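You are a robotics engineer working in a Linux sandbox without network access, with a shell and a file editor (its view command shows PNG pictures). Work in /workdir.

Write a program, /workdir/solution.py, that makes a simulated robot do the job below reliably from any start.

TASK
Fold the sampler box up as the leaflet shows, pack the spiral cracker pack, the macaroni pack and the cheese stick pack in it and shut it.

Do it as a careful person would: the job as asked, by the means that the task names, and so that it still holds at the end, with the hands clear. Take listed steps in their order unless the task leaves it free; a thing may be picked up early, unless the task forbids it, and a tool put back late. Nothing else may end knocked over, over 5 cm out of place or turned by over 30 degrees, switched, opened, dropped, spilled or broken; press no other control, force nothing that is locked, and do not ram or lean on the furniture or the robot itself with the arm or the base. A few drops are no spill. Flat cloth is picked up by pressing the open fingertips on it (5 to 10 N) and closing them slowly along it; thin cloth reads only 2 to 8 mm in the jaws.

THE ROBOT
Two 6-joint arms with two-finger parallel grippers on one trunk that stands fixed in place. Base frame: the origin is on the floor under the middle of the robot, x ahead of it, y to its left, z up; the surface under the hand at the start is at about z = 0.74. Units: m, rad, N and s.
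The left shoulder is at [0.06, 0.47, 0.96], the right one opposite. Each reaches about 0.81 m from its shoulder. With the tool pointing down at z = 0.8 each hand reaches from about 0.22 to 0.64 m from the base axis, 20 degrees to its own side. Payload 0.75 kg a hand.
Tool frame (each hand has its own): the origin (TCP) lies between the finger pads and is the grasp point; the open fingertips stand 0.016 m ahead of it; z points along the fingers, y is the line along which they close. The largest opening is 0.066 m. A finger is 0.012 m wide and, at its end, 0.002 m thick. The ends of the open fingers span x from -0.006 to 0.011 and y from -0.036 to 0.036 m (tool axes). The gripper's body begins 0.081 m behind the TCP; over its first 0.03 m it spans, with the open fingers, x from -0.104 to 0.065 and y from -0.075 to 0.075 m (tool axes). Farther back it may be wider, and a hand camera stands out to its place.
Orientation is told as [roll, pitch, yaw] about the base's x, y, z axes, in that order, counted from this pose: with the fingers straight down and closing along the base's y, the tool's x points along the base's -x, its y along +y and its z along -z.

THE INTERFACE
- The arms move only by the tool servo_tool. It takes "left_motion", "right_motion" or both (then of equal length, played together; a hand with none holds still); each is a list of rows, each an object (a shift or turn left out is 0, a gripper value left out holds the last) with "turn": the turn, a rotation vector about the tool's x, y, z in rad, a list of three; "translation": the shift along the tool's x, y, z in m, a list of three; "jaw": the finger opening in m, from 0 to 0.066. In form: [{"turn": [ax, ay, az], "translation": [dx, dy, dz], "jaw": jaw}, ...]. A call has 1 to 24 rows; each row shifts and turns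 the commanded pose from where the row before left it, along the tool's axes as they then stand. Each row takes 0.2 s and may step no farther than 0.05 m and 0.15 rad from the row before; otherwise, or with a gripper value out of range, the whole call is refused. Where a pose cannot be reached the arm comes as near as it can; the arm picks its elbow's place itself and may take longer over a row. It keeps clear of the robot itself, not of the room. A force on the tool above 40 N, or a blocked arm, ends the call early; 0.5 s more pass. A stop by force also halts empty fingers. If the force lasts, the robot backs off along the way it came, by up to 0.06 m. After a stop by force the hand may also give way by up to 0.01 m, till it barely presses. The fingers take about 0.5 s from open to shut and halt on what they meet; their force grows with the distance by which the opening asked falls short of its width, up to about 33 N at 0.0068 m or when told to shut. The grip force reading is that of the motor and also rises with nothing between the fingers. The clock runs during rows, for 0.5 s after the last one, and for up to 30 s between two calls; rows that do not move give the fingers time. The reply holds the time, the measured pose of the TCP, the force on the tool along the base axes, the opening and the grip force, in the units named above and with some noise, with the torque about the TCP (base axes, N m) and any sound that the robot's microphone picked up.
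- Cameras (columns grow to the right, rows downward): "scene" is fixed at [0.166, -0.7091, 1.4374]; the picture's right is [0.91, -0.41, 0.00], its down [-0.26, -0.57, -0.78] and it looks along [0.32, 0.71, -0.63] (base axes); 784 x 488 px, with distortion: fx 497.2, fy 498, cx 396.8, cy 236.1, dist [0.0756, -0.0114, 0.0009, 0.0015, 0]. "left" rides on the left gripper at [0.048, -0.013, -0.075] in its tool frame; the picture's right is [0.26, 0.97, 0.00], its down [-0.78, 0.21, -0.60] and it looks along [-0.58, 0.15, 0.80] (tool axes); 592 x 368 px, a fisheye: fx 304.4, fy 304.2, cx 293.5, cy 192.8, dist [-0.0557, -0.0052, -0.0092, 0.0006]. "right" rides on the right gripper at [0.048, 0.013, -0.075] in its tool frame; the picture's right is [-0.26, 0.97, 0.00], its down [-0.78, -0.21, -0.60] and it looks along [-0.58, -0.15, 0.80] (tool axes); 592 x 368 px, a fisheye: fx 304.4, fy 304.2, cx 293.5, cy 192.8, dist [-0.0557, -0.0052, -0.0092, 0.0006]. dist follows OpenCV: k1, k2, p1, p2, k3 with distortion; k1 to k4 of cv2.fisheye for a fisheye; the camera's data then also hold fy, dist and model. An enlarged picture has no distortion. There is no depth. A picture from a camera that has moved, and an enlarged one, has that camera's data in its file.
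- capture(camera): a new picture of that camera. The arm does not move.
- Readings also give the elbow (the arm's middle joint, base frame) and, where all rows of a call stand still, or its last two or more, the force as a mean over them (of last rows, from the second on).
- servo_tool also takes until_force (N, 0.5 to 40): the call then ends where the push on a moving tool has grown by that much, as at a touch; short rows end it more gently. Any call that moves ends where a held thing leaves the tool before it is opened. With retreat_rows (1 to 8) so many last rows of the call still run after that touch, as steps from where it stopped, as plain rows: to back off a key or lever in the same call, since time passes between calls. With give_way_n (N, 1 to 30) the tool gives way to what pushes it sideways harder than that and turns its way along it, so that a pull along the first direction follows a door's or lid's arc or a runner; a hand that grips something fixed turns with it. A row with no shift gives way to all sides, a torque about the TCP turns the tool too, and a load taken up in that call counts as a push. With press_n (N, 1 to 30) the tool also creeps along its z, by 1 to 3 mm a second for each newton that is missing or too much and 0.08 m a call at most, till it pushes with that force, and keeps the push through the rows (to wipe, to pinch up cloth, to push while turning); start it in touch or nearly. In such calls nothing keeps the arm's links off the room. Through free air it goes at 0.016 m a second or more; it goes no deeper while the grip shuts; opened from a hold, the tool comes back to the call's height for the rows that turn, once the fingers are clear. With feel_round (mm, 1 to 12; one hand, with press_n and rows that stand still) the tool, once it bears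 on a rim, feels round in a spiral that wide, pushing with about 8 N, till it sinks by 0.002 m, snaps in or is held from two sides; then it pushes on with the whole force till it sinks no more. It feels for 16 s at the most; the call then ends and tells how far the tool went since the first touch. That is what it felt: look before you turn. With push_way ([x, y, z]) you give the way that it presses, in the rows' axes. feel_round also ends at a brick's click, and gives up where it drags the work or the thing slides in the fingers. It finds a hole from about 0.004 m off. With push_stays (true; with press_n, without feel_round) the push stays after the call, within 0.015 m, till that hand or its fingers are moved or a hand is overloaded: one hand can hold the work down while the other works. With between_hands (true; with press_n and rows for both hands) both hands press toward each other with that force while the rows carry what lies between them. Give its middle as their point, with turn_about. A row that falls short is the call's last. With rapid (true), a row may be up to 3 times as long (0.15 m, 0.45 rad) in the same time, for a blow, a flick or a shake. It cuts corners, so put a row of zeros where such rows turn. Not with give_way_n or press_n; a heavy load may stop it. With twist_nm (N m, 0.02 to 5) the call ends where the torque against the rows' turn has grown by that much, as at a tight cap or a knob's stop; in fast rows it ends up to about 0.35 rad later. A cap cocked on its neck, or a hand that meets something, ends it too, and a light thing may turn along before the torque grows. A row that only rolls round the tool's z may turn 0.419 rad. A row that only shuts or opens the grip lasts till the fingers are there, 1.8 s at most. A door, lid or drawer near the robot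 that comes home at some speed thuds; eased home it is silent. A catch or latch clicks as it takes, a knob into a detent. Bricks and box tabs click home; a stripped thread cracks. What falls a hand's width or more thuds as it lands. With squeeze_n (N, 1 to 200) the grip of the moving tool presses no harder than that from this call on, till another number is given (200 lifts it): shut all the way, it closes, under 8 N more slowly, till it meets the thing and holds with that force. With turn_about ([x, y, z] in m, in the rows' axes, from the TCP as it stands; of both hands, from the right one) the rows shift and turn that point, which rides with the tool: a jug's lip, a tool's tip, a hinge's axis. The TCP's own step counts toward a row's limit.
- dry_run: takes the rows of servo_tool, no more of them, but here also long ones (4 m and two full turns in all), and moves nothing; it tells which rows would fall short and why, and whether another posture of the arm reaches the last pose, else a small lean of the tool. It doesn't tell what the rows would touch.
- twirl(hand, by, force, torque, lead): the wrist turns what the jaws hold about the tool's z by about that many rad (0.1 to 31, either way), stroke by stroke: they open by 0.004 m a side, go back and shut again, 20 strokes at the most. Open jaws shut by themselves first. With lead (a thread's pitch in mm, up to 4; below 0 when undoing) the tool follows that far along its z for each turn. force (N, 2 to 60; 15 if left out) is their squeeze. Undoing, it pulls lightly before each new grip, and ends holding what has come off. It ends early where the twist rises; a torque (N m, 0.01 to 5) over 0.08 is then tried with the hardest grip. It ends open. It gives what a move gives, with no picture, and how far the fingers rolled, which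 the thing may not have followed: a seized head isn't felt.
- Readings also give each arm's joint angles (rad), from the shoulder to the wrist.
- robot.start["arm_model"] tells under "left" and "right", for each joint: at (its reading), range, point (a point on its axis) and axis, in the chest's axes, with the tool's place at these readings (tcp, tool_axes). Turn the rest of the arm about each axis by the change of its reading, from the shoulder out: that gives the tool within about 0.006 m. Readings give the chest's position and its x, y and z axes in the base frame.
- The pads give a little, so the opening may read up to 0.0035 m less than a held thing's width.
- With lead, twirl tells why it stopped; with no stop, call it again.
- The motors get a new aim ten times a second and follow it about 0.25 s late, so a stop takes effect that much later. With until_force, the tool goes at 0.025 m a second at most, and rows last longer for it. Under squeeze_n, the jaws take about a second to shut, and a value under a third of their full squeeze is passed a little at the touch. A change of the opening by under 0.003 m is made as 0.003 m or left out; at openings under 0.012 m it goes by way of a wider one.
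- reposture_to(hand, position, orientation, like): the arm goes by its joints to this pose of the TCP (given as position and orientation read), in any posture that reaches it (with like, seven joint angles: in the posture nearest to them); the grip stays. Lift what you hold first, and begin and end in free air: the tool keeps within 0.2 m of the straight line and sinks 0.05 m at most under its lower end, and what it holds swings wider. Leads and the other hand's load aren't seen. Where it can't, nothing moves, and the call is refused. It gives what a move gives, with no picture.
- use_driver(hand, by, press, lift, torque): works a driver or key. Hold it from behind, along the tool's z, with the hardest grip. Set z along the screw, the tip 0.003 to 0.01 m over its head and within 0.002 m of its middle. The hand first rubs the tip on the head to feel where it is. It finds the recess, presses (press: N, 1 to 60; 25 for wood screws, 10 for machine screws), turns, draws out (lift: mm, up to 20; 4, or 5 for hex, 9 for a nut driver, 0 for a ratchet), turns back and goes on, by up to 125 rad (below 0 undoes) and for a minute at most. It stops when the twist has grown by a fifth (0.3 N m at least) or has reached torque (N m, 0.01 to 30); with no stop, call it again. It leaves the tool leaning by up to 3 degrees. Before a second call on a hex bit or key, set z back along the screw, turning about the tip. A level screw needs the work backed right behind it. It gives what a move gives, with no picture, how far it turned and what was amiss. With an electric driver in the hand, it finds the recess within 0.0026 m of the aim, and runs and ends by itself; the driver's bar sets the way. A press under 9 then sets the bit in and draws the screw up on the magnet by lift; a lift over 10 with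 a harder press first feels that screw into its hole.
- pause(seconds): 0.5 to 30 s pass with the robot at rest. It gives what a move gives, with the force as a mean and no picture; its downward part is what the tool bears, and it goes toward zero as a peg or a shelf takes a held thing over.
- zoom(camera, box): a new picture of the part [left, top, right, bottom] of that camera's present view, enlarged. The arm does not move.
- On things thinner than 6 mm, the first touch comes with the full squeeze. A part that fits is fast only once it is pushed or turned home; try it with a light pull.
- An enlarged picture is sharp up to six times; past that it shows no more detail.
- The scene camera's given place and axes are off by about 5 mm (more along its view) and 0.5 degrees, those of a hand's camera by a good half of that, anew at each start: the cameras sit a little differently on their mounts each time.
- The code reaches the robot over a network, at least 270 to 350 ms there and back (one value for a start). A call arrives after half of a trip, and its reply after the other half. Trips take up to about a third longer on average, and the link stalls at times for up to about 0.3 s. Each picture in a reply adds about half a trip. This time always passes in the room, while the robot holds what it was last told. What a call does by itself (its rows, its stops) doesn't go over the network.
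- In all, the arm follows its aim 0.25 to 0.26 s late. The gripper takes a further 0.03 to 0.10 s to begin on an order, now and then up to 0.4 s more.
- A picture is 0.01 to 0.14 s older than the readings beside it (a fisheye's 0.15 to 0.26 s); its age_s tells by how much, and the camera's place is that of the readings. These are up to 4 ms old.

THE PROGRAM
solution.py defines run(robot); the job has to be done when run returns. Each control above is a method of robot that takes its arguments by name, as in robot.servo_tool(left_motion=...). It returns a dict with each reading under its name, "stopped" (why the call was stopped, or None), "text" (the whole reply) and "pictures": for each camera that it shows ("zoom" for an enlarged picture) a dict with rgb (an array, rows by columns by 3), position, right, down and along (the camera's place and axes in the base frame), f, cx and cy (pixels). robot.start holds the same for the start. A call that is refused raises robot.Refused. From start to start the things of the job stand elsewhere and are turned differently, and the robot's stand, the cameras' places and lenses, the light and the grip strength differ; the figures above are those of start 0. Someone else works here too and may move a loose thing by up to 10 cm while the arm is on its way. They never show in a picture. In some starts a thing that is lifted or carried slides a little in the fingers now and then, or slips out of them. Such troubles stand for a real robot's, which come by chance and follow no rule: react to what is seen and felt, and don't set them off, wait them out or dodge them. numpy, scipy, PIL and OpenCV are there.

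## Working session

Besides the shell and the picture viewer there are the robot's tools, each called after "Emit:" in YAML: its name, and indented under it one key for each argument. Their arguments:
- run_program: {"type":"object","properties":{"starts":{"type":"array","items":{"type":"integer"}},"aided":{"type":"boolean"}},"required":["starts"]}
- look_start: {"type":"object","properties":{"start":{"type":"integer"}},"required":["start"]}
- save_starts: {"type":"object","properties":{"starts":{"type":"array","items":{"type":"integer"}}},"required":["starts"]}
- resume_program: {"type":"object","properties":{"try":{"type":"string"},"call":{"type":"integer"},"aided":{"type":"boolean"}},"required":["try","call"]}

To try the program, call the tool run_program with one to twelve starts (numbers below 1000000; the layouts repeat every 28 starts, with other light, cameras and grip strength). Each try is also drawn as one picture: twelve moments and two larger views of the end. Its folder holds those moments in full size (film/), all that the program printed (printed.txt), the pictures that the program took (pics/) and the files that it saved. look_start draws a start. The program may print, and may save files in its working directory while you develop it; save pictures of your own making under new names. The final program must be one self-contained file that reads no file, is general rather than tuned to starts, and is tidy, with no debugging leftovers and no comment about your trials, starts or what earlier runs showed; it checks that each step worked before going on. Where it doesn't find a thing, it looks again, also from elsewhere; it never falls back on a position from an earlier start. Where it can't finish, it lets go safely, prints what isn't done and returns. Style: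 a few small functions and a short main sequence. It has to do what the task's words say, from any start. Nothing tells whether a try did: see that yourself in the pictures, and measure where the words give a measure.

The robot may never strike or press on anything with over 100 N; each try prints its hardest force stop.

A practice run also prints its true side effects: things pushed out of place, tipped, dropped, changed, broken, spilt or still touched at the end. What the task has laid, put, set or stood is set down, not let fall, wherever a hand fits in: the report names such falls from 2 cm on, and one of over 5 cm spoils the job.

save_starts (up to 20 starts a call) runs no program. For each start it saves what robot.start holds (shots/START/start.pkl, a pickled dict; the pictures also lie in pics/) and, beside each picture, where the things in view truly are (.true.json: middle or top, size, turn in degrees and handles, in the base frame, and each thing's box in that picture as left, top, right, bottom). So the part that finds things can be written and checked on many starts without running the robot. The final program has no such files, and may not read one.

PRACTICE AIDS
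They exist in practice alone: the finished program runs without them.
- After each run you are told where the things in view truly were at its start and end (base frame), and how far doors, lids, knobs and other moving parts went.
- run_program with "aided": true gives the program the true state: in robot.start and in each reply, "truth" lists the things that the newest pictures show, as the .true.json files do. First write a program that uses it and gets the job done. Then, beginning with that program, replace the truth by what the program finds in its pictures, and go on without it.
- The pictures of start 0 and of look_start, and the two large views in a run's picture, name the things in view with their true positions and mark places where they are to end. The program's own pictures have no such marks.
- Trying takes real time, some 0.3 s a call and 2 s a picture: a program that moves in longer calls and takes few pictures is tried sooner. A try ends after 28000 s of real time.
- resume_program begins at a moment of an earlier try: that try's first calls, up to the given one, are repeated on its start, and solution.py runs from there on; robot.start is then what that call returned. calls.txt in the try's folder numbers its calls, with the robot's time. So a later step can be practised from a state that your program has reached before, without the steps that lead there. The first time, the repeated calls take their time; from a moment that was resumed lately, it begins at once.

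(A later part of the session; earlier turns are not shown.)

View /workdir/pics/m.png

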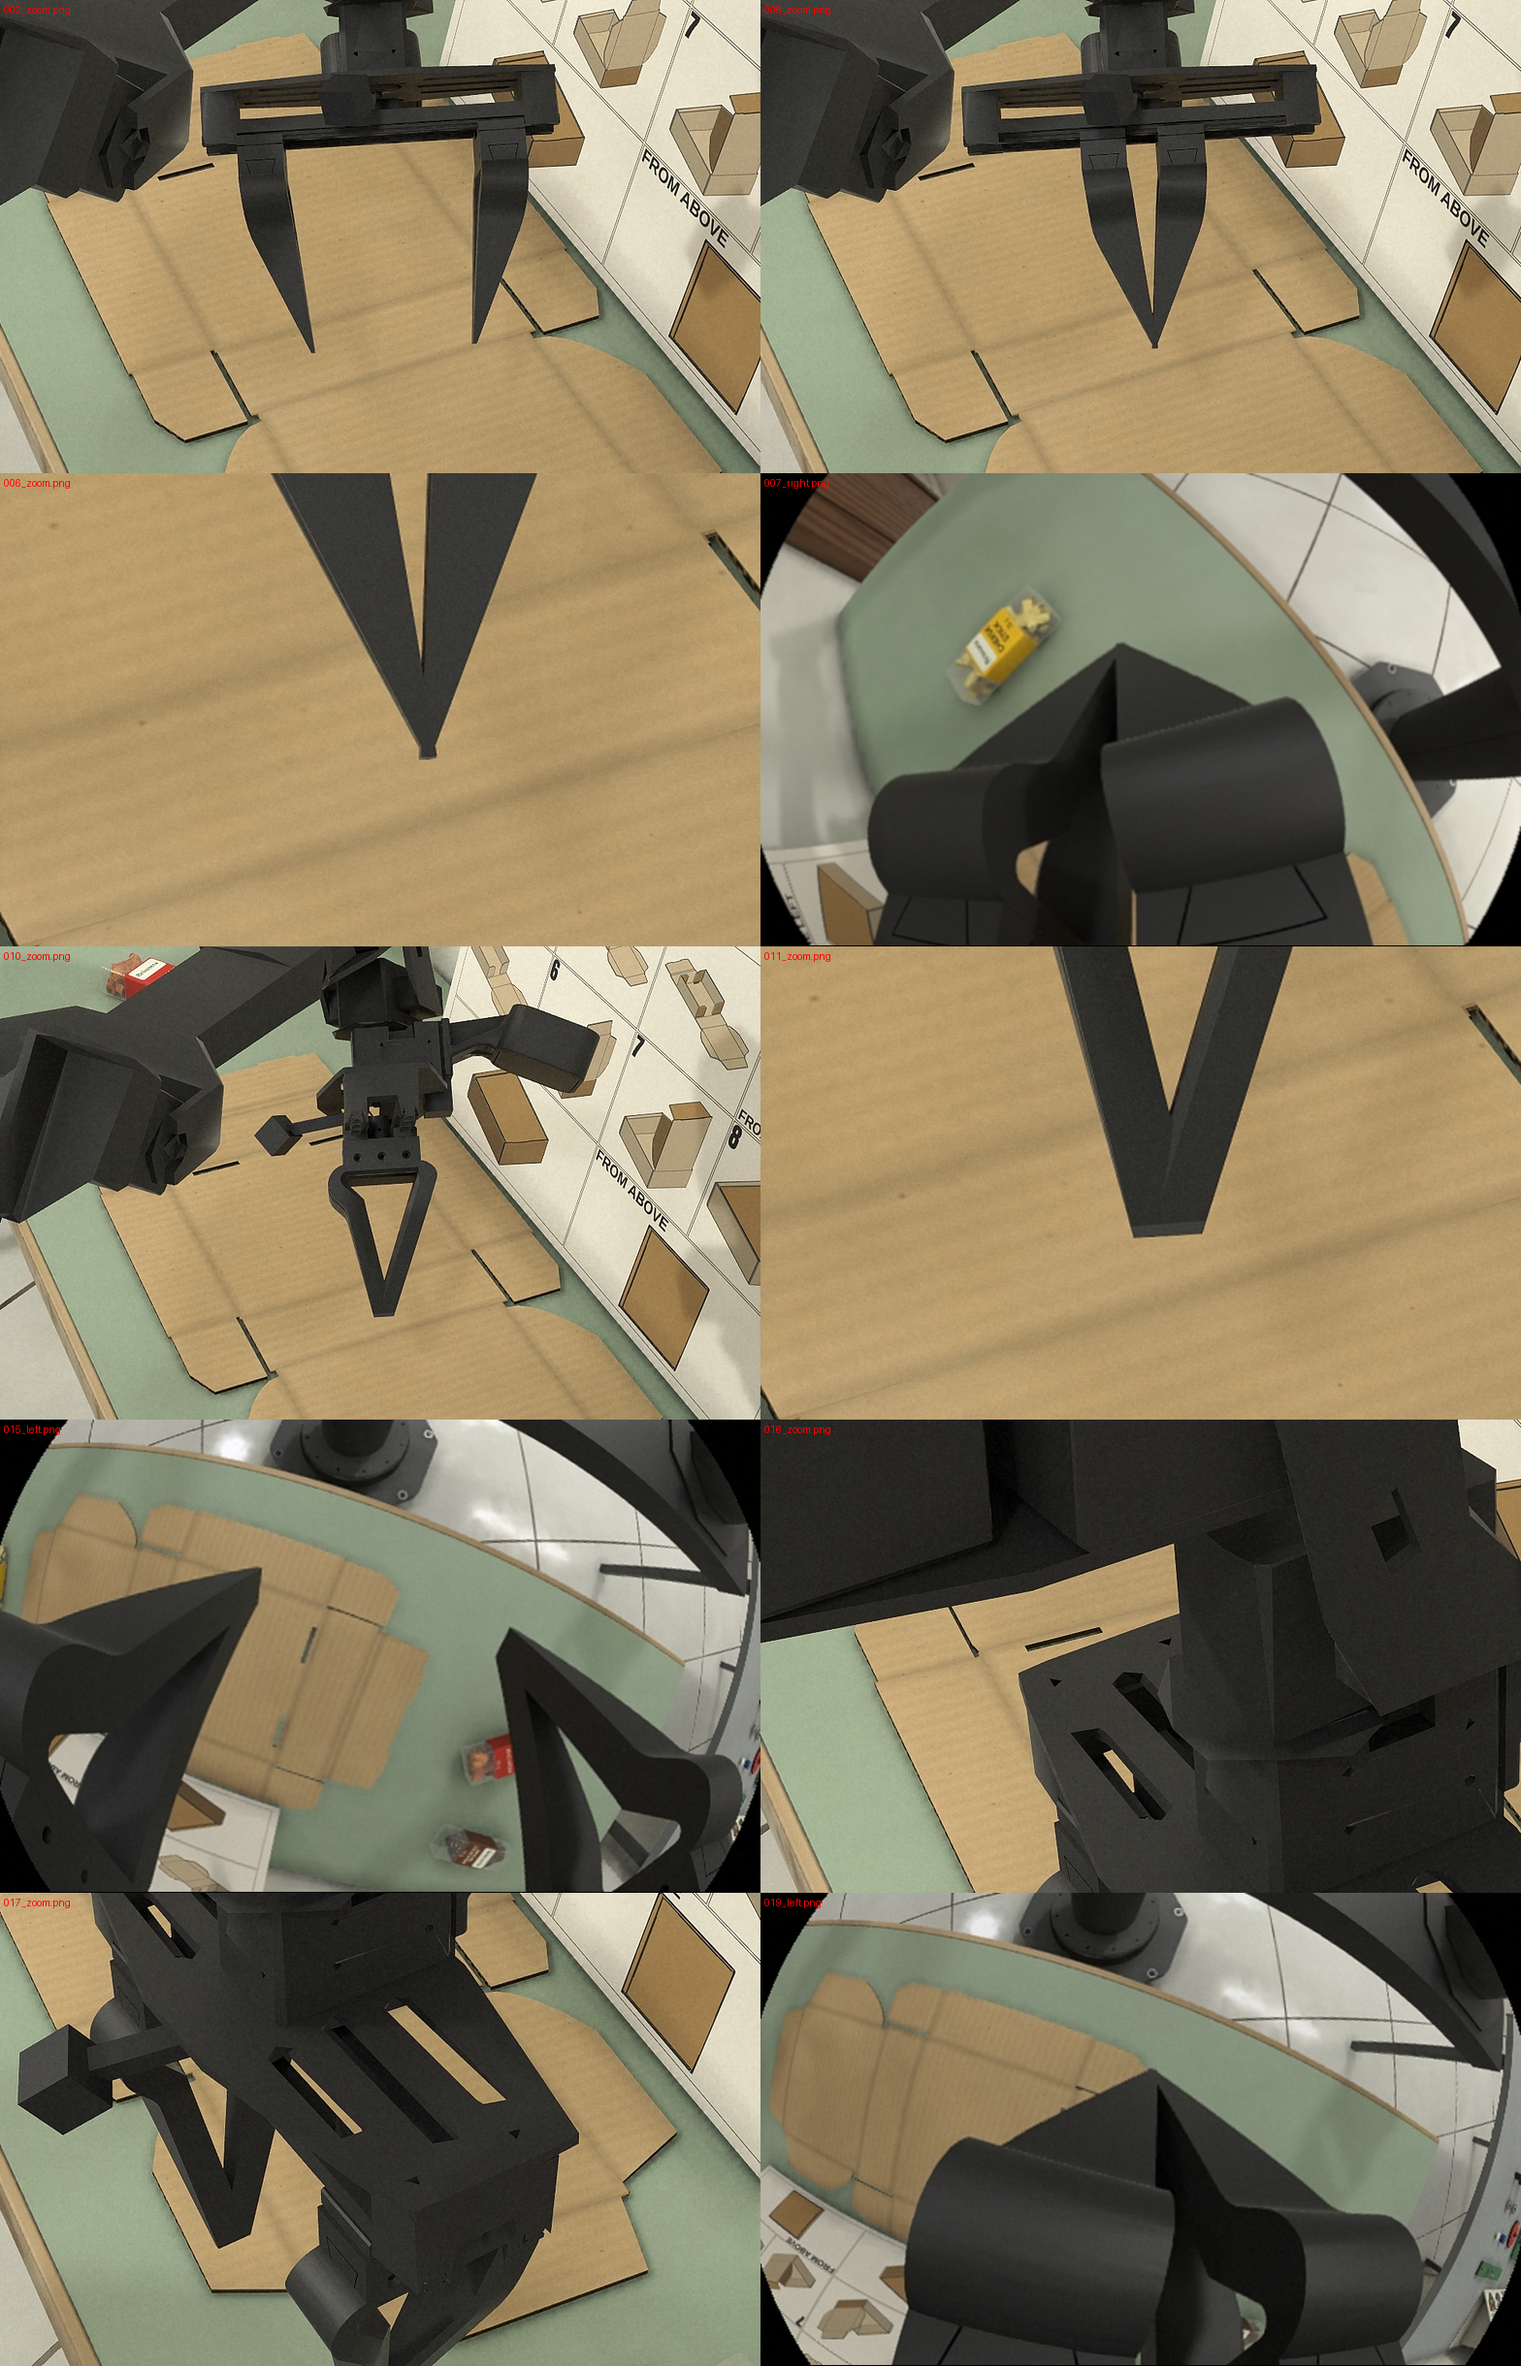

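```bash
cd /workdir; ls; ls dev runs; wc -l dev/*.py
```

```text
dev
pics
runs
shots
solution.py
start0
dev:
L.py
b.sh
col.py
core.py
e1.py
l.sh
lib0.py
lib1.py
m.py
rect.py
t1.py
t2.py
t3.py
t4.py
t5.py
t6.py
t7.py
t8.py

runs:
003_start0
004_start0
005_start0
006_start16
006_start23
007_start23
008_start13
009_start13
010_start13
011_start13
  198 dev/L.py
   19 dev/col.py
  326 dev/core.py
   25 dev/e1.py
   92 dev/lib0.py
  106 dev/lib1.py
   25 dev/m.py
   29 dev/rect.py
   16 dev/t1.py
   18 dev/t2.py
   41 dev/t3.py
   18 dev/t4.py
   39 dev/t5.py
   14 dev/t6.py
   15 dev/t7.py
    6 dev/t8.py
  987 total
```

```bash
cd /workdir; cat dev/core.py
```

```text
import numpy as np, pickle, cv2
from scipy.spatial.transform import Rotation as Rot
np.set_printoptions(precision=4, suppress=True, linewidth=200)
DOWN=np.diag([-1.,1,-1]); TABLE=0.74; TIP=0.016; HANDS=('left','right')
def log(*a):
    with open('log.txt','a') as f: print(*a,file=f)
A=lambda *a: np.array(a,float)
def rv2R(v): return cv2.Rodrigues(np.asarray(v,float))[0]
def R2rv(R): return Rot.from_matrix(R).as_rotvec()
def rpy2R(o): return Rot.from_euler('xyz',o).as_matrix()@DOWN
def unit(v): v=np.asarray(v,float); return v/np.linalg.norm(v)
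def yawR(a): return rv2R([0,0,a])
def frame(z,y):
    z=unit(z); y=np.asarray(y,float); y=unit(y-z*(y@z)); return np.column_stack([np.cross(y,z),y,z])
def T_(p,R=np.eye(3)):
    T=np.eye(4); T[:3,:3]=R; T[:3,3]=p; return T
def about(p,v): R=rv2R(v); return T_(p-R@p,R)
def app(T,P): return np.asarray(P)@T[:3,:3].T+T[:3,3]
inv=np.linalg.inv
def gap(T,U): return np.r_[T[:3,3]-U[:3,3],R2rv(T[:3,:3]@U[:3,:3].T)]
def nudge(T,x): return T_(T[:3,3]+x[:3],rv2R(x[3:])@T[:3,:3])
def flatT(b): return T_([b[0],b[1],TABLE],yawR(b[2]))
# ---------------- cameras
def camT(c): return T_(c['position'],np.column_stack([c['right'],c['down'],c['along']]))
def project(c,T,P):
    X=(np.asarray(P)-T[:3,3])@T[:3,:3]; m=c.get('model'); k=c.get('dist')
    if m=='fisheye':
        r=np.hypot(X[:,0],X[:,1])+1e-12; t=np.minimum(np.arctan2(r,X[:,2]),1.4); t2=t*t
        d=t*(1+t2*(k[0]+t2*(k[1]+t2*(k[2]+t2*k[3]))))/r; x,y=X[:,0]*d,X[:,1]*d
    else:
        z=np.maximum(X[:,2],0.5*np.hypot(X[:,0],X[:,1])); x,y=X[:,0]/z,X[:,1]/z
        if m:
            r2=x*x+y*y; d=1+r2*(k[0]+r2*(k[1]+r2*k[4]))
            x,y=x*d+2*k[2]*x*y+k[3]*(r2+2*x*x),y*d+k[2]*(r2+2*y*y)+2*k[3]*x*y
    return np.column_stack([c['f']*x+c['cx'],c.get('fy',c['f'])*y+c['cy']])
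# ---------------- arm
class Arm:
    SIGMA=np.r_[[0.06]*6,[0.004]*3,0.01,0.01,0.003,[0.002]*3,[0.005]*3]
    def __init__(s,name,start):
        m=start['arm_model'][name]; chest=np.array(start['chest position']); k=[0,1,3,4,5,6]; s.name=name
        s.q0=np.array(m['at'])[k]; s.lim=np.array(m['range'])[k]; s.pt=np.array(m['point'])[k]+chest
        s.ax=np.array([unit(m['axis'][i]) for i in k]); U,_,V=np.linalg.svd(np.array(m['tool_axes']).T); s.T=T_(m['tcp']+chest,U@V)
        s.x=np.zeros(18); s.read(start); s.cmd=s.told; s.qc=s.q
    def read(s,r):
        s.q=np.array(r[s.name+'_joint angles'])[[0,1,3,4,5,6]]; s.told=T_(r[s.name+'_position'],rpy2R(r[s.name+'_orientation']))
        s.force=np.array(r.get(s.name+'_mean force',r[s.name+'_ft_force'])); s.width=r[s.name+'_gripper_width']; s.torque=np.array(r[s.name+'_wrist_torque'])
    def fk(s,q,x=None):
        R=np.eye(3); t=np.zeros(3); ax=[]; pt=[]
        if x is not None: q=q+x[:6]; R=rv2R(x[9:12]); t=s.pt[1]-R@s.pt[1]+x[6:9]
        for a,p,d in zip(s.ax,s.pt,q-s.q0):
            ax.append(R@a); pt.append(R@p+t); E=rv2R(a*d); t=t+R@(p-E@p); R=R@E
        return T_(t,R)@s.T,np.array(ax),np.array(pt)
    def ik(s,T,q,x=None,n=40):
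        q=np.array(q,float)
        for i in range(n):
            U,ax,pt=s.fk(q,x); e=np.r_[T[:3,3]-U[:3,3],0.2*cv2.Rodrigues(T[:3,:3]@U[:3,:3].T)[0].ravel()]
            if np.linalg.norm(e)<5e-5: break
            J=np.c_[np.cross(ax,U[:3,3]-pt),0.2*ax].T; d=J.T@np.linalg.solve(J@J.T+2e-5*np.eye(6),e)
            q=np.clip(q+d*min(1,0.4/np.abs(d).max()),s.lim[:,0]+0.04,s.lim[:,1]-0.04)
        return q,np.linalg.norm(e)
    def true(s): return s.fk(s.q,s.x)[0]
    def tip(s): return s.true()@T_([0,0,TIP])
    def camera(s,q,mount,x): return s.fk(q,x)[0]@nudge(mount,x[12:])
# ---------------- blank model (mm)
def mirror(P): return [(-u,v) for u,v in P[::-1]]
def sym(P): return P+mirror(P)
SIDE=[(86.5,-78.4),(138,-78.4),(138,78.4),(86.5,78.4)]
EARF=[(89.5,78.4),(136.1,78.4),(136.1,117.3),(126,138),(89.5,138)]
EARB=[(89.5,-137),(126,-137),(136.1,-117),(136.1,-78.4),(89.5,-78.4)]
WING=[(82.6,-279.3),(125.3,-262.8),(125.3,-186.3),(119,-173.3),(112,-161.2),(103,-149.8),(91,-140.6),(82.6,-139.5)]
PANELS={ # parent, hinge point, axis, outline (counter-clockwise)
 'base':(None,(0,0),(1,0),sym([(86.5,-81.5),(86.5,81.5)])),
 'far':('base',(86.5,0),(0,-1),SIDE),'near':('base',(-86.5,0),(0,1),mirror(SIDE)),
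 'far_front':('far',(0,78.4),(1,0),EARF),'near_front':('near',(0,78.4),(1,0),mirror(EARF)),
 'far_back':('far',(0,-78.4),(-1,0),EARB),'near_back':('near',(0,-78.4),(-1,0),mirror(EARB)),
 'front':('base',(0,81.5),(1,0),sym([(86.5,81.5),(86.5,132.5)])),
 'top':('front',(0,132.5),(1,0),sym([(83.3,132.5),(83.3,139.5)])),
 'inner':('top',(0,139.5),(1,0),sym([(83.3,139.5),(80.4,188.4),(64,188.4),(63,191.4),(31,191.4),(30,188.4)])),
 'back':('base',(0,-81.5),(-1,0),sym([(86.5,-132.5),(86.5,-81.5)])),
 'lid':('back',(0,-132.5),(-1,0),sym([(82.6,-286),(82.6,-132.5)])),
 'far_wing':('lid',(82,0),(0,-1),WING),'near_wing':('lid',(-82,0),(0,1),mirror(WING)),
 'flap':('lid',(0,-285.6),(-1,0),sym([(65.5,-328.5),(77.4,-286)]))}
def flat_mask(res,pad=0.05):
    o=A(-0.14-pad,-0.33-pad); im=np.zeros((int((0.28+2*pad)/res),int((0.525+2*pad)/res)),np.uint8)
    for _,_,_,P in PANELS.values(): cv2.fillPoly(im,[np.round((np.array(P)/1000-o)[:,::-1]/res*16).astype(np.int32)],1,shift=4)
    return im,o
def flat_outline(step=0.005):
    im,o=flat_mask(0.0005); pts=[]
    for _,_,_,P in PANELS.values():
        P=np.array(P)/1000
        for a,b in zip(P,np.roll(P,-1,0)):
            L=np.linalg.norm(b-a); t=(b-a)/L; n=A(t[1],-t[0])
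            if L<0.008: continue
            for d in np.arange(0.004,L-0.003,step):
                p=a+t*d; ij=np.round((p+n*np.array([[0.002],[0.005],[0.008]])-o)/0.0005).astype(int)
                if not im[ij[:,0],ij[:,1]].any(): pts.append([*p,0.003,*n,0])
    pts=np.array(pts); return pts[:,:3],pts[:,3:]
OUTLINE=flat_outline()
CARD=A(0.27,-0.17)
def chroma(rgb):
    im=rgb.astype(np.float32)+1; return np.log(im[...,[0,2]]/im[...,1:2])
def table_colour(rgb):
    im=cv2.blur(rgb,(5,5)); c=chroma(im)[(im[...,1]>70)&(im.max(2)<245)]
    H,ex,ey=np.histogram2d(c[:,0],c[:,1],bins=100,range=[[-0.4,0.6],[-0.8,0.2]]); H=cv2.GaussianBlur(H,(0,0),1.5)
    S=H[:-27,17:]*np.sqrt(H[27:,:-17]); i=np.unravel_index(S.argmax(),S.shape); m=A(ex[i[0]],ey[i[1]+17])+0.005
    return np.median(c[np.linalg.norm(c-m,axis=1)<0.04],0)
def sample(im,px):
    return cv2.remap(im,px[...,0].astype(np.float32),px[...,1].astype(np.float32),cv2.INTER_LINEAR,borderValue=0)
class View:
    def __init__(s,c,arm=None):
        s.c=c; s.rgb=c['rgb']; s.arm=arm; s.tab=table_colour(s.rgb); g=s.rgb[...,1].astype(np.float32)
        s.G=cv2.GaussianBlur(g,(0,0),0.7); s.F=cv2.GaussianBlur(((chroma(s.rgb)-s.tab)@(CARD/(CARD@CARD))).astype(np.float32)*g,(0,0),0.7)
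        if arm: s.q=arm.q; s.mount=inv(arm.told)@camT(c)
def coarse_blank(views,poses,z=0.743):
    res=0.004; xs,ys=np.arange(-0.1,0.95,res),np.arange(-0.8,0.8,res); X,Y=np.meshgrid(xs,ys,indexing='ij')
    P=np.c_[X.ravel(),Y.ravel(),np.full(X.size,z)]; M=0
    for v,T in zip(views,poses):
        im=cv2.blur(v.rgb,(3,3)); d=chroma(im)-v.tab; lit=im[...,1]>55
        lab=(lit&(np.linalg.norm(d-CARD,axis=2)<0.09)).astype(np.float32)-(lit&(np.linalg.norm(d,axis=2)<0.09))
        d=P-T[:3,3]; M=M+sample(lab,project(v.c,T,P).reshape(*X.shape,2))*(d@T[:3,2]>0.3*np.linalg.norm(d,axis=1)).reshape(X.shape)
    T,o=flat_mask(res); T=T.astype(np.float32)*2-1; n=2*int(0.4/res)+1; best=(-1e9,)
    g=(np.stack(np.meshgrid(np.arange(n),np.arange(n),indexing='ij'),-1)-n//2)*res
    for a in np.radians(np.arange(-54,40,3)):
        K=sample(T,((g@yawR(a)[:2,:2]-o)/res)[...,::-1]); S=cv2.filter2D(M.astype(np.float32),-1,K,borderType=cv2.BORDER_CONSTANT)
        i=np.unravel_index(S.argmax(),S.shape)
        if S[i]>best[0]: best=(S[i],xs[i[0]],ys[i[1]],a)
    return np.array(best[1:])
def find_edges(v,T,P,N,reach):
    c=v.c; u=project(c,T,P); n=project(c,T,P+N*1e-3)-u; t=project(c,T,P+np.cross([0,0,1],N)*1e-3)-u
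    t/=np.linalg.norm(t,axis=1)[:,None]+1e-9; m=t[:,::-1]*[1,-1]; n=m*np.sign((m*n).sum(1))[:,None]
    k=np.arange(-reach-8,reach+8.1,0.5); px=u[:,None]+n[:,None]*k[None,:,None]
    f=sum(sample(v.F,px+t[:,None]*j) for j in(-1,0,1))/3; g=sample(v.G,px); s=f/np.maximum(g,30)
    w=16; idx=np.arange(w,len(k)-w); d=f[:,idx-2]-f[:,idx+2]
    ok=(np.abs(s[:,idx-6]-1)<0.35)&(np.abs(s[:,idx-12]-1)<0.35)&(s[:,idx+12]<0.45)&(np.maximum(g[:,idx+12],g[:,idx+16])>0.62*g[:,idx-8])&(g[:,idx-8]>50)
    sc=d*ok*(1-0.3*np.abs(k[idx])/reach); j=sc.argmax(1); r=np.arange(len(P)); j1=np.clip(j,1,len(idx)-2)
    a,b,e=d[r,j1-1],d[r,j1],d[r,j1+1]; off=k[idx][j1]+0.5*np.clip((a-e)/(2*(a-2*b+e)-1e-6),-1,1)
    front=(P-T[:3,3])@T[:3,2]>0.25*np.linalg.norm(P-T[:3,3],axis=1)
    return u+n*off[:,None],n,(sc[r,j]>0.2*g[r,idx[j]-8])&(sc[r,j]>0)&front
def fit_camera(v,T,reaches,sig=(0.02,0.1)):
    """camera pose in the flat blank's frame and its information matrix"""
    P,N=OUTLINE; x=np.zeros(6); W0=np.diag(1/np.repeat(sig,3)**2)
    for reach in reaches:
        q,n,ok=find_edges(v,nudge(T,x),P,N,reach); q,n,Q=q[ok],n[ok],P[ok]
        if ok.sum()<25: return None
        res=lambda x:((project(v.c,nudge(T,x),Q)-q)*n).sum(1)
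        for it in range(5):
            r=res(x); J=np.column_stack([(res(x+e*1e-5)-r)/1e-5 for e in np.eye(6)]); sc=max(0.4,reach/5*0.7**it)
            w=1/(1+(r/sc)**2)**2/sc**2; H=J.T@(J*w[:,None]); x=x-np.linalg.solve(H+W0,J.T@(w*r)+W0@x)
    good=(np.abs(r)<0.8).sum()
    return (nudge(T,x),inv(inv(H/3+W0/100)+np.diag([2e-4]*3+[1e-3]*3)**2),good) if good>=25 and good>0.6*len(r) else None
def hand_points(w):
    """points on the hand's hull in the tip's frame"""
    box=lambda xs,ys,ds:[(x,y,-d) for x in xs for y in ys for d in ds]; P=[]
    for d in np.arange(0,0.091,0.01):
        x=min(0.005+0.27*d,0.025)
        for y in(w/2+0.1*d,w/2+min(0.002+0.4*d,0.026)): P+=box((-x,0,x),(-y,y),(d,))
    P+=box((-0.022,0.022),np.linspace(-0.075,0.075,7),(0.091,0.125))+box((0.04,0.066),(-0.026,0.026),(0.08,0.105))
    P+=box((-0.05,-0.08,-0.108),(-0.025,0.025),(0.107,0.16))+box((-0.032,0.032),(-0.03,0.03),(0.15,0.19,0.23))
    return np.array(P)
def table_edge(views,poses):
    xs,ys=np.arange(0.1,0.95,0.002),np.arange(-0.6,0.6,0.004); X,Y=np.meshgrid(xs,ys,indexing='ij'); M=0
    for v,T in zip(views,poses):
        im=cv2.blur(v.rgb,(3,3)); lab=(np.linalg.norm(chroma(im)-v.tab,axis=2)<0.08)&(im[...,1]>45)
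        M=M+sample(lab.astype(np.float32),project(v.c,T,np.c_[X.ravel(),Y.ravel(),np.full(X.size,TABLE)]).reshape(*X.shape,2)).sum(1)
    f=np.minimum(M,40); S=np.convolve(f-20,np.ones(220),'valid'); return xs[S.argmax()]
class Rig:
    def __init__(s,robot):
        s.robot=robot; st=robot.start; s.arms={h:Arm(h,st) for h in HANDS}; s.r=st; s.n=0; s.rec=[]
        s.scene=st['pictures']['scene']; s.scene_x=np.zeros(6); s.views=[]; s.places=[]
    def __getitem__(s,h): return s.arms[h]
    @property
    def box(s): return flatT(s.places[-1])
    def take(s,r):
        s.r=r; s.n+=1
        for a in s.arms.values(): a.read(r)
    def look(s,name):
        r=s.robot.capture(camera=name); s.n+=1; s.r['truth']=r.get('truth'); return View(r['pictures'][name],s.arms.get(name))
    def cam(s,v,x=None):
        if v.arm: return v.arm.camera(v.q,v.mount,v.arm.x if x is None else x)
        return nudge(camT(v.c),s.scene_x if x is None else x)
    def add(s,v,reaches):
        v.place=len(s.places)-1; v.fit=fit_camera(v,inv(s.box)@s.cam(v),reaches); s.views.append(v); return v.fit
    def solve(s):
        parts=[s['left'].x,s['right'].x,s.scene_x,*s.places]; at=np.cumsum([0]+[len(p) for p in parts])
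        W0=np.diag(np.r_[Arm.SIGMA,Arm.SIGMA,[0.007]*3,[0.007]*3,[1e3]*3*len(s.places)]**-2); x=np.concatenate(parts)
        for it in range(6):
            H=W0.copy(); g=W0@np.r_[x[:42],0*x[42:]]
            for v in s.views:
                if not v.fit: continue
                k=HANDS.index(v.arm.name) if v.arm else 2; I=np.r_[at[k]:at[k+1],at[3+v.place]:at[4+v.place]]
                err=lambda y:gap(inv(flatT(y[-3:]))@s.cam(v,y[:-3]),v.fit[0])
                e=err(x[I]); J=np.column_stack([(err(x[I]+d*1e-6)-e)/1e-6 for d in np.eye(len(I))]); v.chi=e@v.fit[1]@e
                W=v.fit[1]/(1+v.chi/(20*10**max(0,3-it))); H[np.ix_(I,I)]+=J.T@W@J; g[I]+=J.T@W@e
            x=x-np.linalg.solve(H,g)
        for k,p in enumerate(parts): p[:]=x[at[k]:at[k+1]]
        s.cov=inv(H)
    def refit(s):
        for v in s.views: v.fit=fit_camera(v,inv(flatT(s.places[v.place]))@s.cam(v),(4,3,2),sig=(0.003,0.015))
        s.solve()
    # ---- motion
    def plan(s,a,way,step,rstep):
        """joint rows (motor angles) along straight lines through true tip poses"""
        q=a.qc; U=a.fk(q,a.x)[0]@T_([0,0,TIP]); out=[]
        for w in way:
            T,jaw=(w,None) if isinstance(w,np.ndarray) else w; d=gap(T,U)
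            n=int(max(1,np.ceil(np.linalg.norm(d[:3])/step),np.ceil(np.linalg.norm(d[3:])/rstep)))
            for i in range(1,n+1):
                q,e=a.ik(nudge(U,d*i/n)@T_([0,0,-TIP]),q,a.x); out.append((q,jaw))
                if e>1e-3: log('UNREACHABLE',a.name,T[:3,3],round(e,4),np.round(q,2))
            U=T
        return out
    def play(s,rows,**kw):
        n=max(len(v) for v in rows.values())
        for h in rows: rows[h]=rows[h]+[rows[h][-1]]*(n-len(rows[h]))
        for k in range(0,n,24):
            arg={}; before={h:s[h].qc for h in rows}
            for h in rows:
                a=s[h]; m=[]
                for q,jaw in rows[h][k:k+24]:
                    T=a.fk(q)[0]; D=inv(a.cmd)@T; row={'translation':D[:3,3].tolist(),'turn':R2rv(D[:3,:3]).tolist()}
                    if jaw is not None: row['jaw']=float(jaw)
                    m.append(row); a.cmd=T; a.qc=q
                arg[h+'_motion']=m
            s.take(s.robot.servo_tool(**arg,**kw))
            s.rec.append({h:(before[h],[q for q,_ in rows[h][k:k+24]],s[h].q,s[h].force,s[h].torque) for h in rows})
            odd=[l for l in s.r['text'].split('\n') if not l.startswith(('left_','right_','chest','time_s','left joints','right joints'))]
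            if odd: log('TEXT',odd)
            if s.r['stopped'] or 'short' in s.r['text']:
                for h in rows: s[h].cmd=s[h].told; s[h].qc=s[h].q
                break
    def cloud(s,a,q,w=0.066):
        T,_,pt=a.fk(q,a.x); k=np.linspace(0,1,6)[:,None]
        return app(T@T_([0,0,TIP]),hand_points(w)),pt[2]+(pt[4]-pt[2])*k
    def clearance(s,a,q,floor=TABLE,w=0.066):
        P,F=s.cloud(a,q,w); b=s[HANDS[a.name=='left']]; Q,G=s.cloud(b,b.qc,b.width); D=lambda P,Q:np.linalg.norm(P[:,None]-Q,axis=2).min()
        leaf=lambda P:(s.edge+0.325+0.3*np.minimum(P[:,2]-TABLE,0.35)-P[:,0]).min()
        return min(P[:,2].min()-floor,leaf(P),leaf(F)-0.04,np.maximum(P[:,0]-0.185,P[:,2]-0.84).min(),D(P,Q)-0.012,D(P,G)-0.045,D(F,Q)-0.045,D(F,G)-0.08)
    def posture(s,a,T):
        """motor angles for a tip pose, with the wrist unflipped"""
        best=None
        for roll in(0,-2,2):
            q,e=a.ik(T@T_([0,0,-TIP]),np.r_[0.7,0.6,1.4,0,0.9,roll],a.x)
            if best is None or e+(q[4]<0)*0.01<best[1]-1e-4: best=q,e+(q[4]<0)*0.01
            if best[1]<1e-3: break
        return best
    def joint_rows(s,a,q0,q1):
        n=1
        while True:
            Q=[q0+(q1-q0)*i/n for i in range(n+1)]; T=[a.fk(q)[0] for q in Q]; d=np.array([gap(U,V) for U,V in zip(T,T[1:])])
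            k=max(np.linalg.norm(d[:,:3],axis=1).max()/0.04,np.linalg.norm(d[:,3:],axis=1).max()/0.14,np.abs(q1-q0).max()/n/0.2)
            if k<=1: return Q[1:]
            n=max(n+1,int(n*k))
    def route(s,a,T,floor):
        q1,e=s.posture(a,T); q0=a.qc
        if e>1e-3: log('UNREACHABLE transit',a.name,T[:3,3],e,q1)
        need=min(0.012,s.clearance(a,q0,floor)-0.002,s.clearance(a,q1,floor)-0.002); best=None
        lift=lambda q,k:q+k*A(0,-0.35,0.2,0,0.15,0)
        for via in([],[lift((q0+q1)/2,0.6)],[lift(q0,0.6),lift(q1,0.6)],[lift(q0,1.3),lift(q1,1.3)]):
            Q=[q0,*via,q1]; rows=sum((s.joint_rows(a,u,v) for u,v in zip(Q,Q[1:])),[]); c=min(s.clearance(a,q,floor) for q in rows)
            if best is None or c>best[0]: best=c,rows
            if c>=need: break
        if best[0]<need: log('TIGHT route',a.name,best[0],need)
        return best[1]
    def travel(s,floor=0.80,jaw=None,**T):
        rows={h:[(q,jaw) for q in s.route(s[h],T[h],floor)] for h in T}; s.play({h:r+r[-1:] for h,r in rows.items()})
    def go(s,step=0.03,rstep=0.12,kw={},**ways): s.play({h:s.plan(s[h],w if isinstance(w,list) else [w],step,rstep) for h,w in ways.items()},**kw)
    def settle(s,tol=0.001,n=4,**T):
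        for i in range(n):
            rows={}
            for h in T:
                a=s[h]; e=gap(T[h],a.tip())
                if np.linalg.norm(e[:3])>tol or np.linalg.norm(e[3:])>0.03: rows[h]=[(a.qc+a.ik(T[h]@T_([0,0,-TIP]),a.q,a.x)[0]-a.q,None)]
            if not rows: break
            s.play(rows)
    # ---- dev
    def truth(s): return {t['name'].replace('sampler box ',''):t for t in s.r.get('truth') or []}
    def angles(s): return ' '.join(f"{k.replace('right ','N.').replace('left ','F.').replace(' wall','').replace(' ','')}={t['now']:.0f}" for k,t in sorted(s.truth().items()) if abs(t.get('now',0))>=1)
    def show(s,tag,*hs):
        line=f"{s.n} {tag} t={s.r['time_s']:.0f}"
        for h in hs:
            a=s[h]; B=inv(s.box); p=(B@a.tip())[:3,3]; c=(B@a.fk(a.qc,a.x)[0]@T_([0,0,TIP]))[:3,3]
            line+=f" | {h[0]} {np.round(p*1e3,1)} c{np.round((c-p)*1e3).astype(int)} F{np.round(B[:3,:3]@a.force).astype(int)}"
        b=s.truth().get('sampler box'); log(line,'|',s.angles(),(b['centre'],b['yaw']) if b else '',s.r.get('sound',''))
    def zoom_at(s,P,size):
        cam=s.scene; T=camT(cam); u=project(cam,T,np.array([P]))[0]; h=size/((P-T[:3,3])@T[:3,2])*cam['f']/2; s.n+=1
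        return s.robot.zoom(camera='scene',box=[int(x) for x in(max(0,u[0]-h*1.6),max(0,u[1]-h),min(784,u[0]+h*1.6),min(488,u[1]+h))])
    def save(s,name):
        rb=s.robot; s.robot=None; pickle.dump(todict(s),open(f'{name}.pkl','wb')); s.robot=rb; log('SAVED',name,'at call',s.n)
def todict(s):
    return dict({k:v for k,v in s.__dict__.items() if k not in('arms','views')},arms={h:a.__dict__ for h,a in s.arms.items()},views=[dict(v.__dict__,arm=v.arm.name if v.arm else None) for v in s.views])
def load(robot,path):
    d=pickle.load(open(path,'rb')); s=Rig.__new__(Rig); s.__dict__.update(d); s.robot=robot; s.arms={}; s.views=[]
    for h,a in d['arms'].items(): s.arms[h]=Arm.__new__(Arm); s.arms[h].__dict__.update(a)
    for w in d['views']: v=View.__new__(View); v.__dict__.update(w,arm=s.arms.get(w['arm'])); s.views.append(v)
    return s
def aim(h,eye,target,roll):
    """tip pose whose camera, at eye, looks at target; roll 0 has the camera on the robot's side"""
    sg=1 if h=='left' else -1; M=frame(A(-0.58,0.15*sg,0.8),A(0.26*sg,0.97,0)); z=unit(target-eye)
    R=frame(z,yawR(roll)@A(0,1,0))@M.T; return T_(eye+R@A(-0.048,0.013*sg,0.075+TIP),R)
def reachable(a,T,q=None):
    q,e=a.ik(T@T_([0,0,-TIP]),a.qc if q is None else q,a.x); return e<1e-3 and q[2]>0.3 and abs(q[4])>0.3 and abs(q[5])<2.8 and abs(q[3])<1.6
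PARK={'left':T_([0.3,0.42,1.0],DOWN),'right':T_([0.3,-0.42,1.0],DOWN)}
def calibrate(rig):
    rig.go(**PARK); v=rig.look('scene'); rig.places.append(coarse_blank([v],[rig.cam(v)])); rig.add(v,(10,6,4,3)); rig.solve(); rng=np.random.default_rng(0)
    rig.edge=table_edge([v],[rig.cam(v)])
    for h,sg in(('left',1),('right',-1)):
        a=rig[h]; done=[]
        for k in range(8):
            cand=[]
            while len(cand)<25:
                tgt=app(rig.box,A(rng.uniform(-0.03,0.03),rng.uniform(-0.05,0.08) if sg>0 else rng.uniform(-0.2,0.0),0))
                eye=tgt+A(rng.uniform(-0.2,0.08),sg*rng.uniform(-0.05,0.25),rng.uniform(0.17,0.27)); T=aim(h,eye,tgt,rng.uniform(-1.7,1.7))
                if T[2,2]>-0.45: continue
                q,e=rig.posture(a,T)
                if e<1e-3 and q[2]>0.4 and q[4]>0.35 and abs(q[3])<1.3 and abs(q[5])<2.6 and rig.clearance(a,q,0.78)>0.035: cand.append((q,T))
            w=A(2,2,1.5,1.5,1.5,0.6)
            q,T=max(cand,key=lambda c:min(np.linalg.norm((c[0]-d)*w) for d in done) if done else c[1][2,3]); done.append(q)
            rig.travel(**{h:T}); f=rig.add(rig.look(h),(40,25,15,8,4,3) if k<3 else (15,8,4,3)); rig.solve()
        rig.travel(**{h:PARK[h]})
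    rig.refit(); rig.edge=table_edge(rig.views,[rig.cam(v) for v in rig.views])
    log('cal',rig.edge,[(v.fit[2],round(v.chi,1)) if v.fit else None for v in rig.views],rig.places[-1],'\n',np.round(rig['left'].x*1e3),'\n',np.round(rig['right'].x*1e3))
def lean(u=0,v=0):
    """tool z for a hand that leans by these angles (deg) toward +u, +v"""
    return unit([-np.tan(np.radians(u)),-np.tan(np.radians(v)),-1])
def at(rig,p,z,y): return rig.box@T_(np.array(p,float)/1000,frame(z,y))
U_,V_,Z_=np.eye(3)
```

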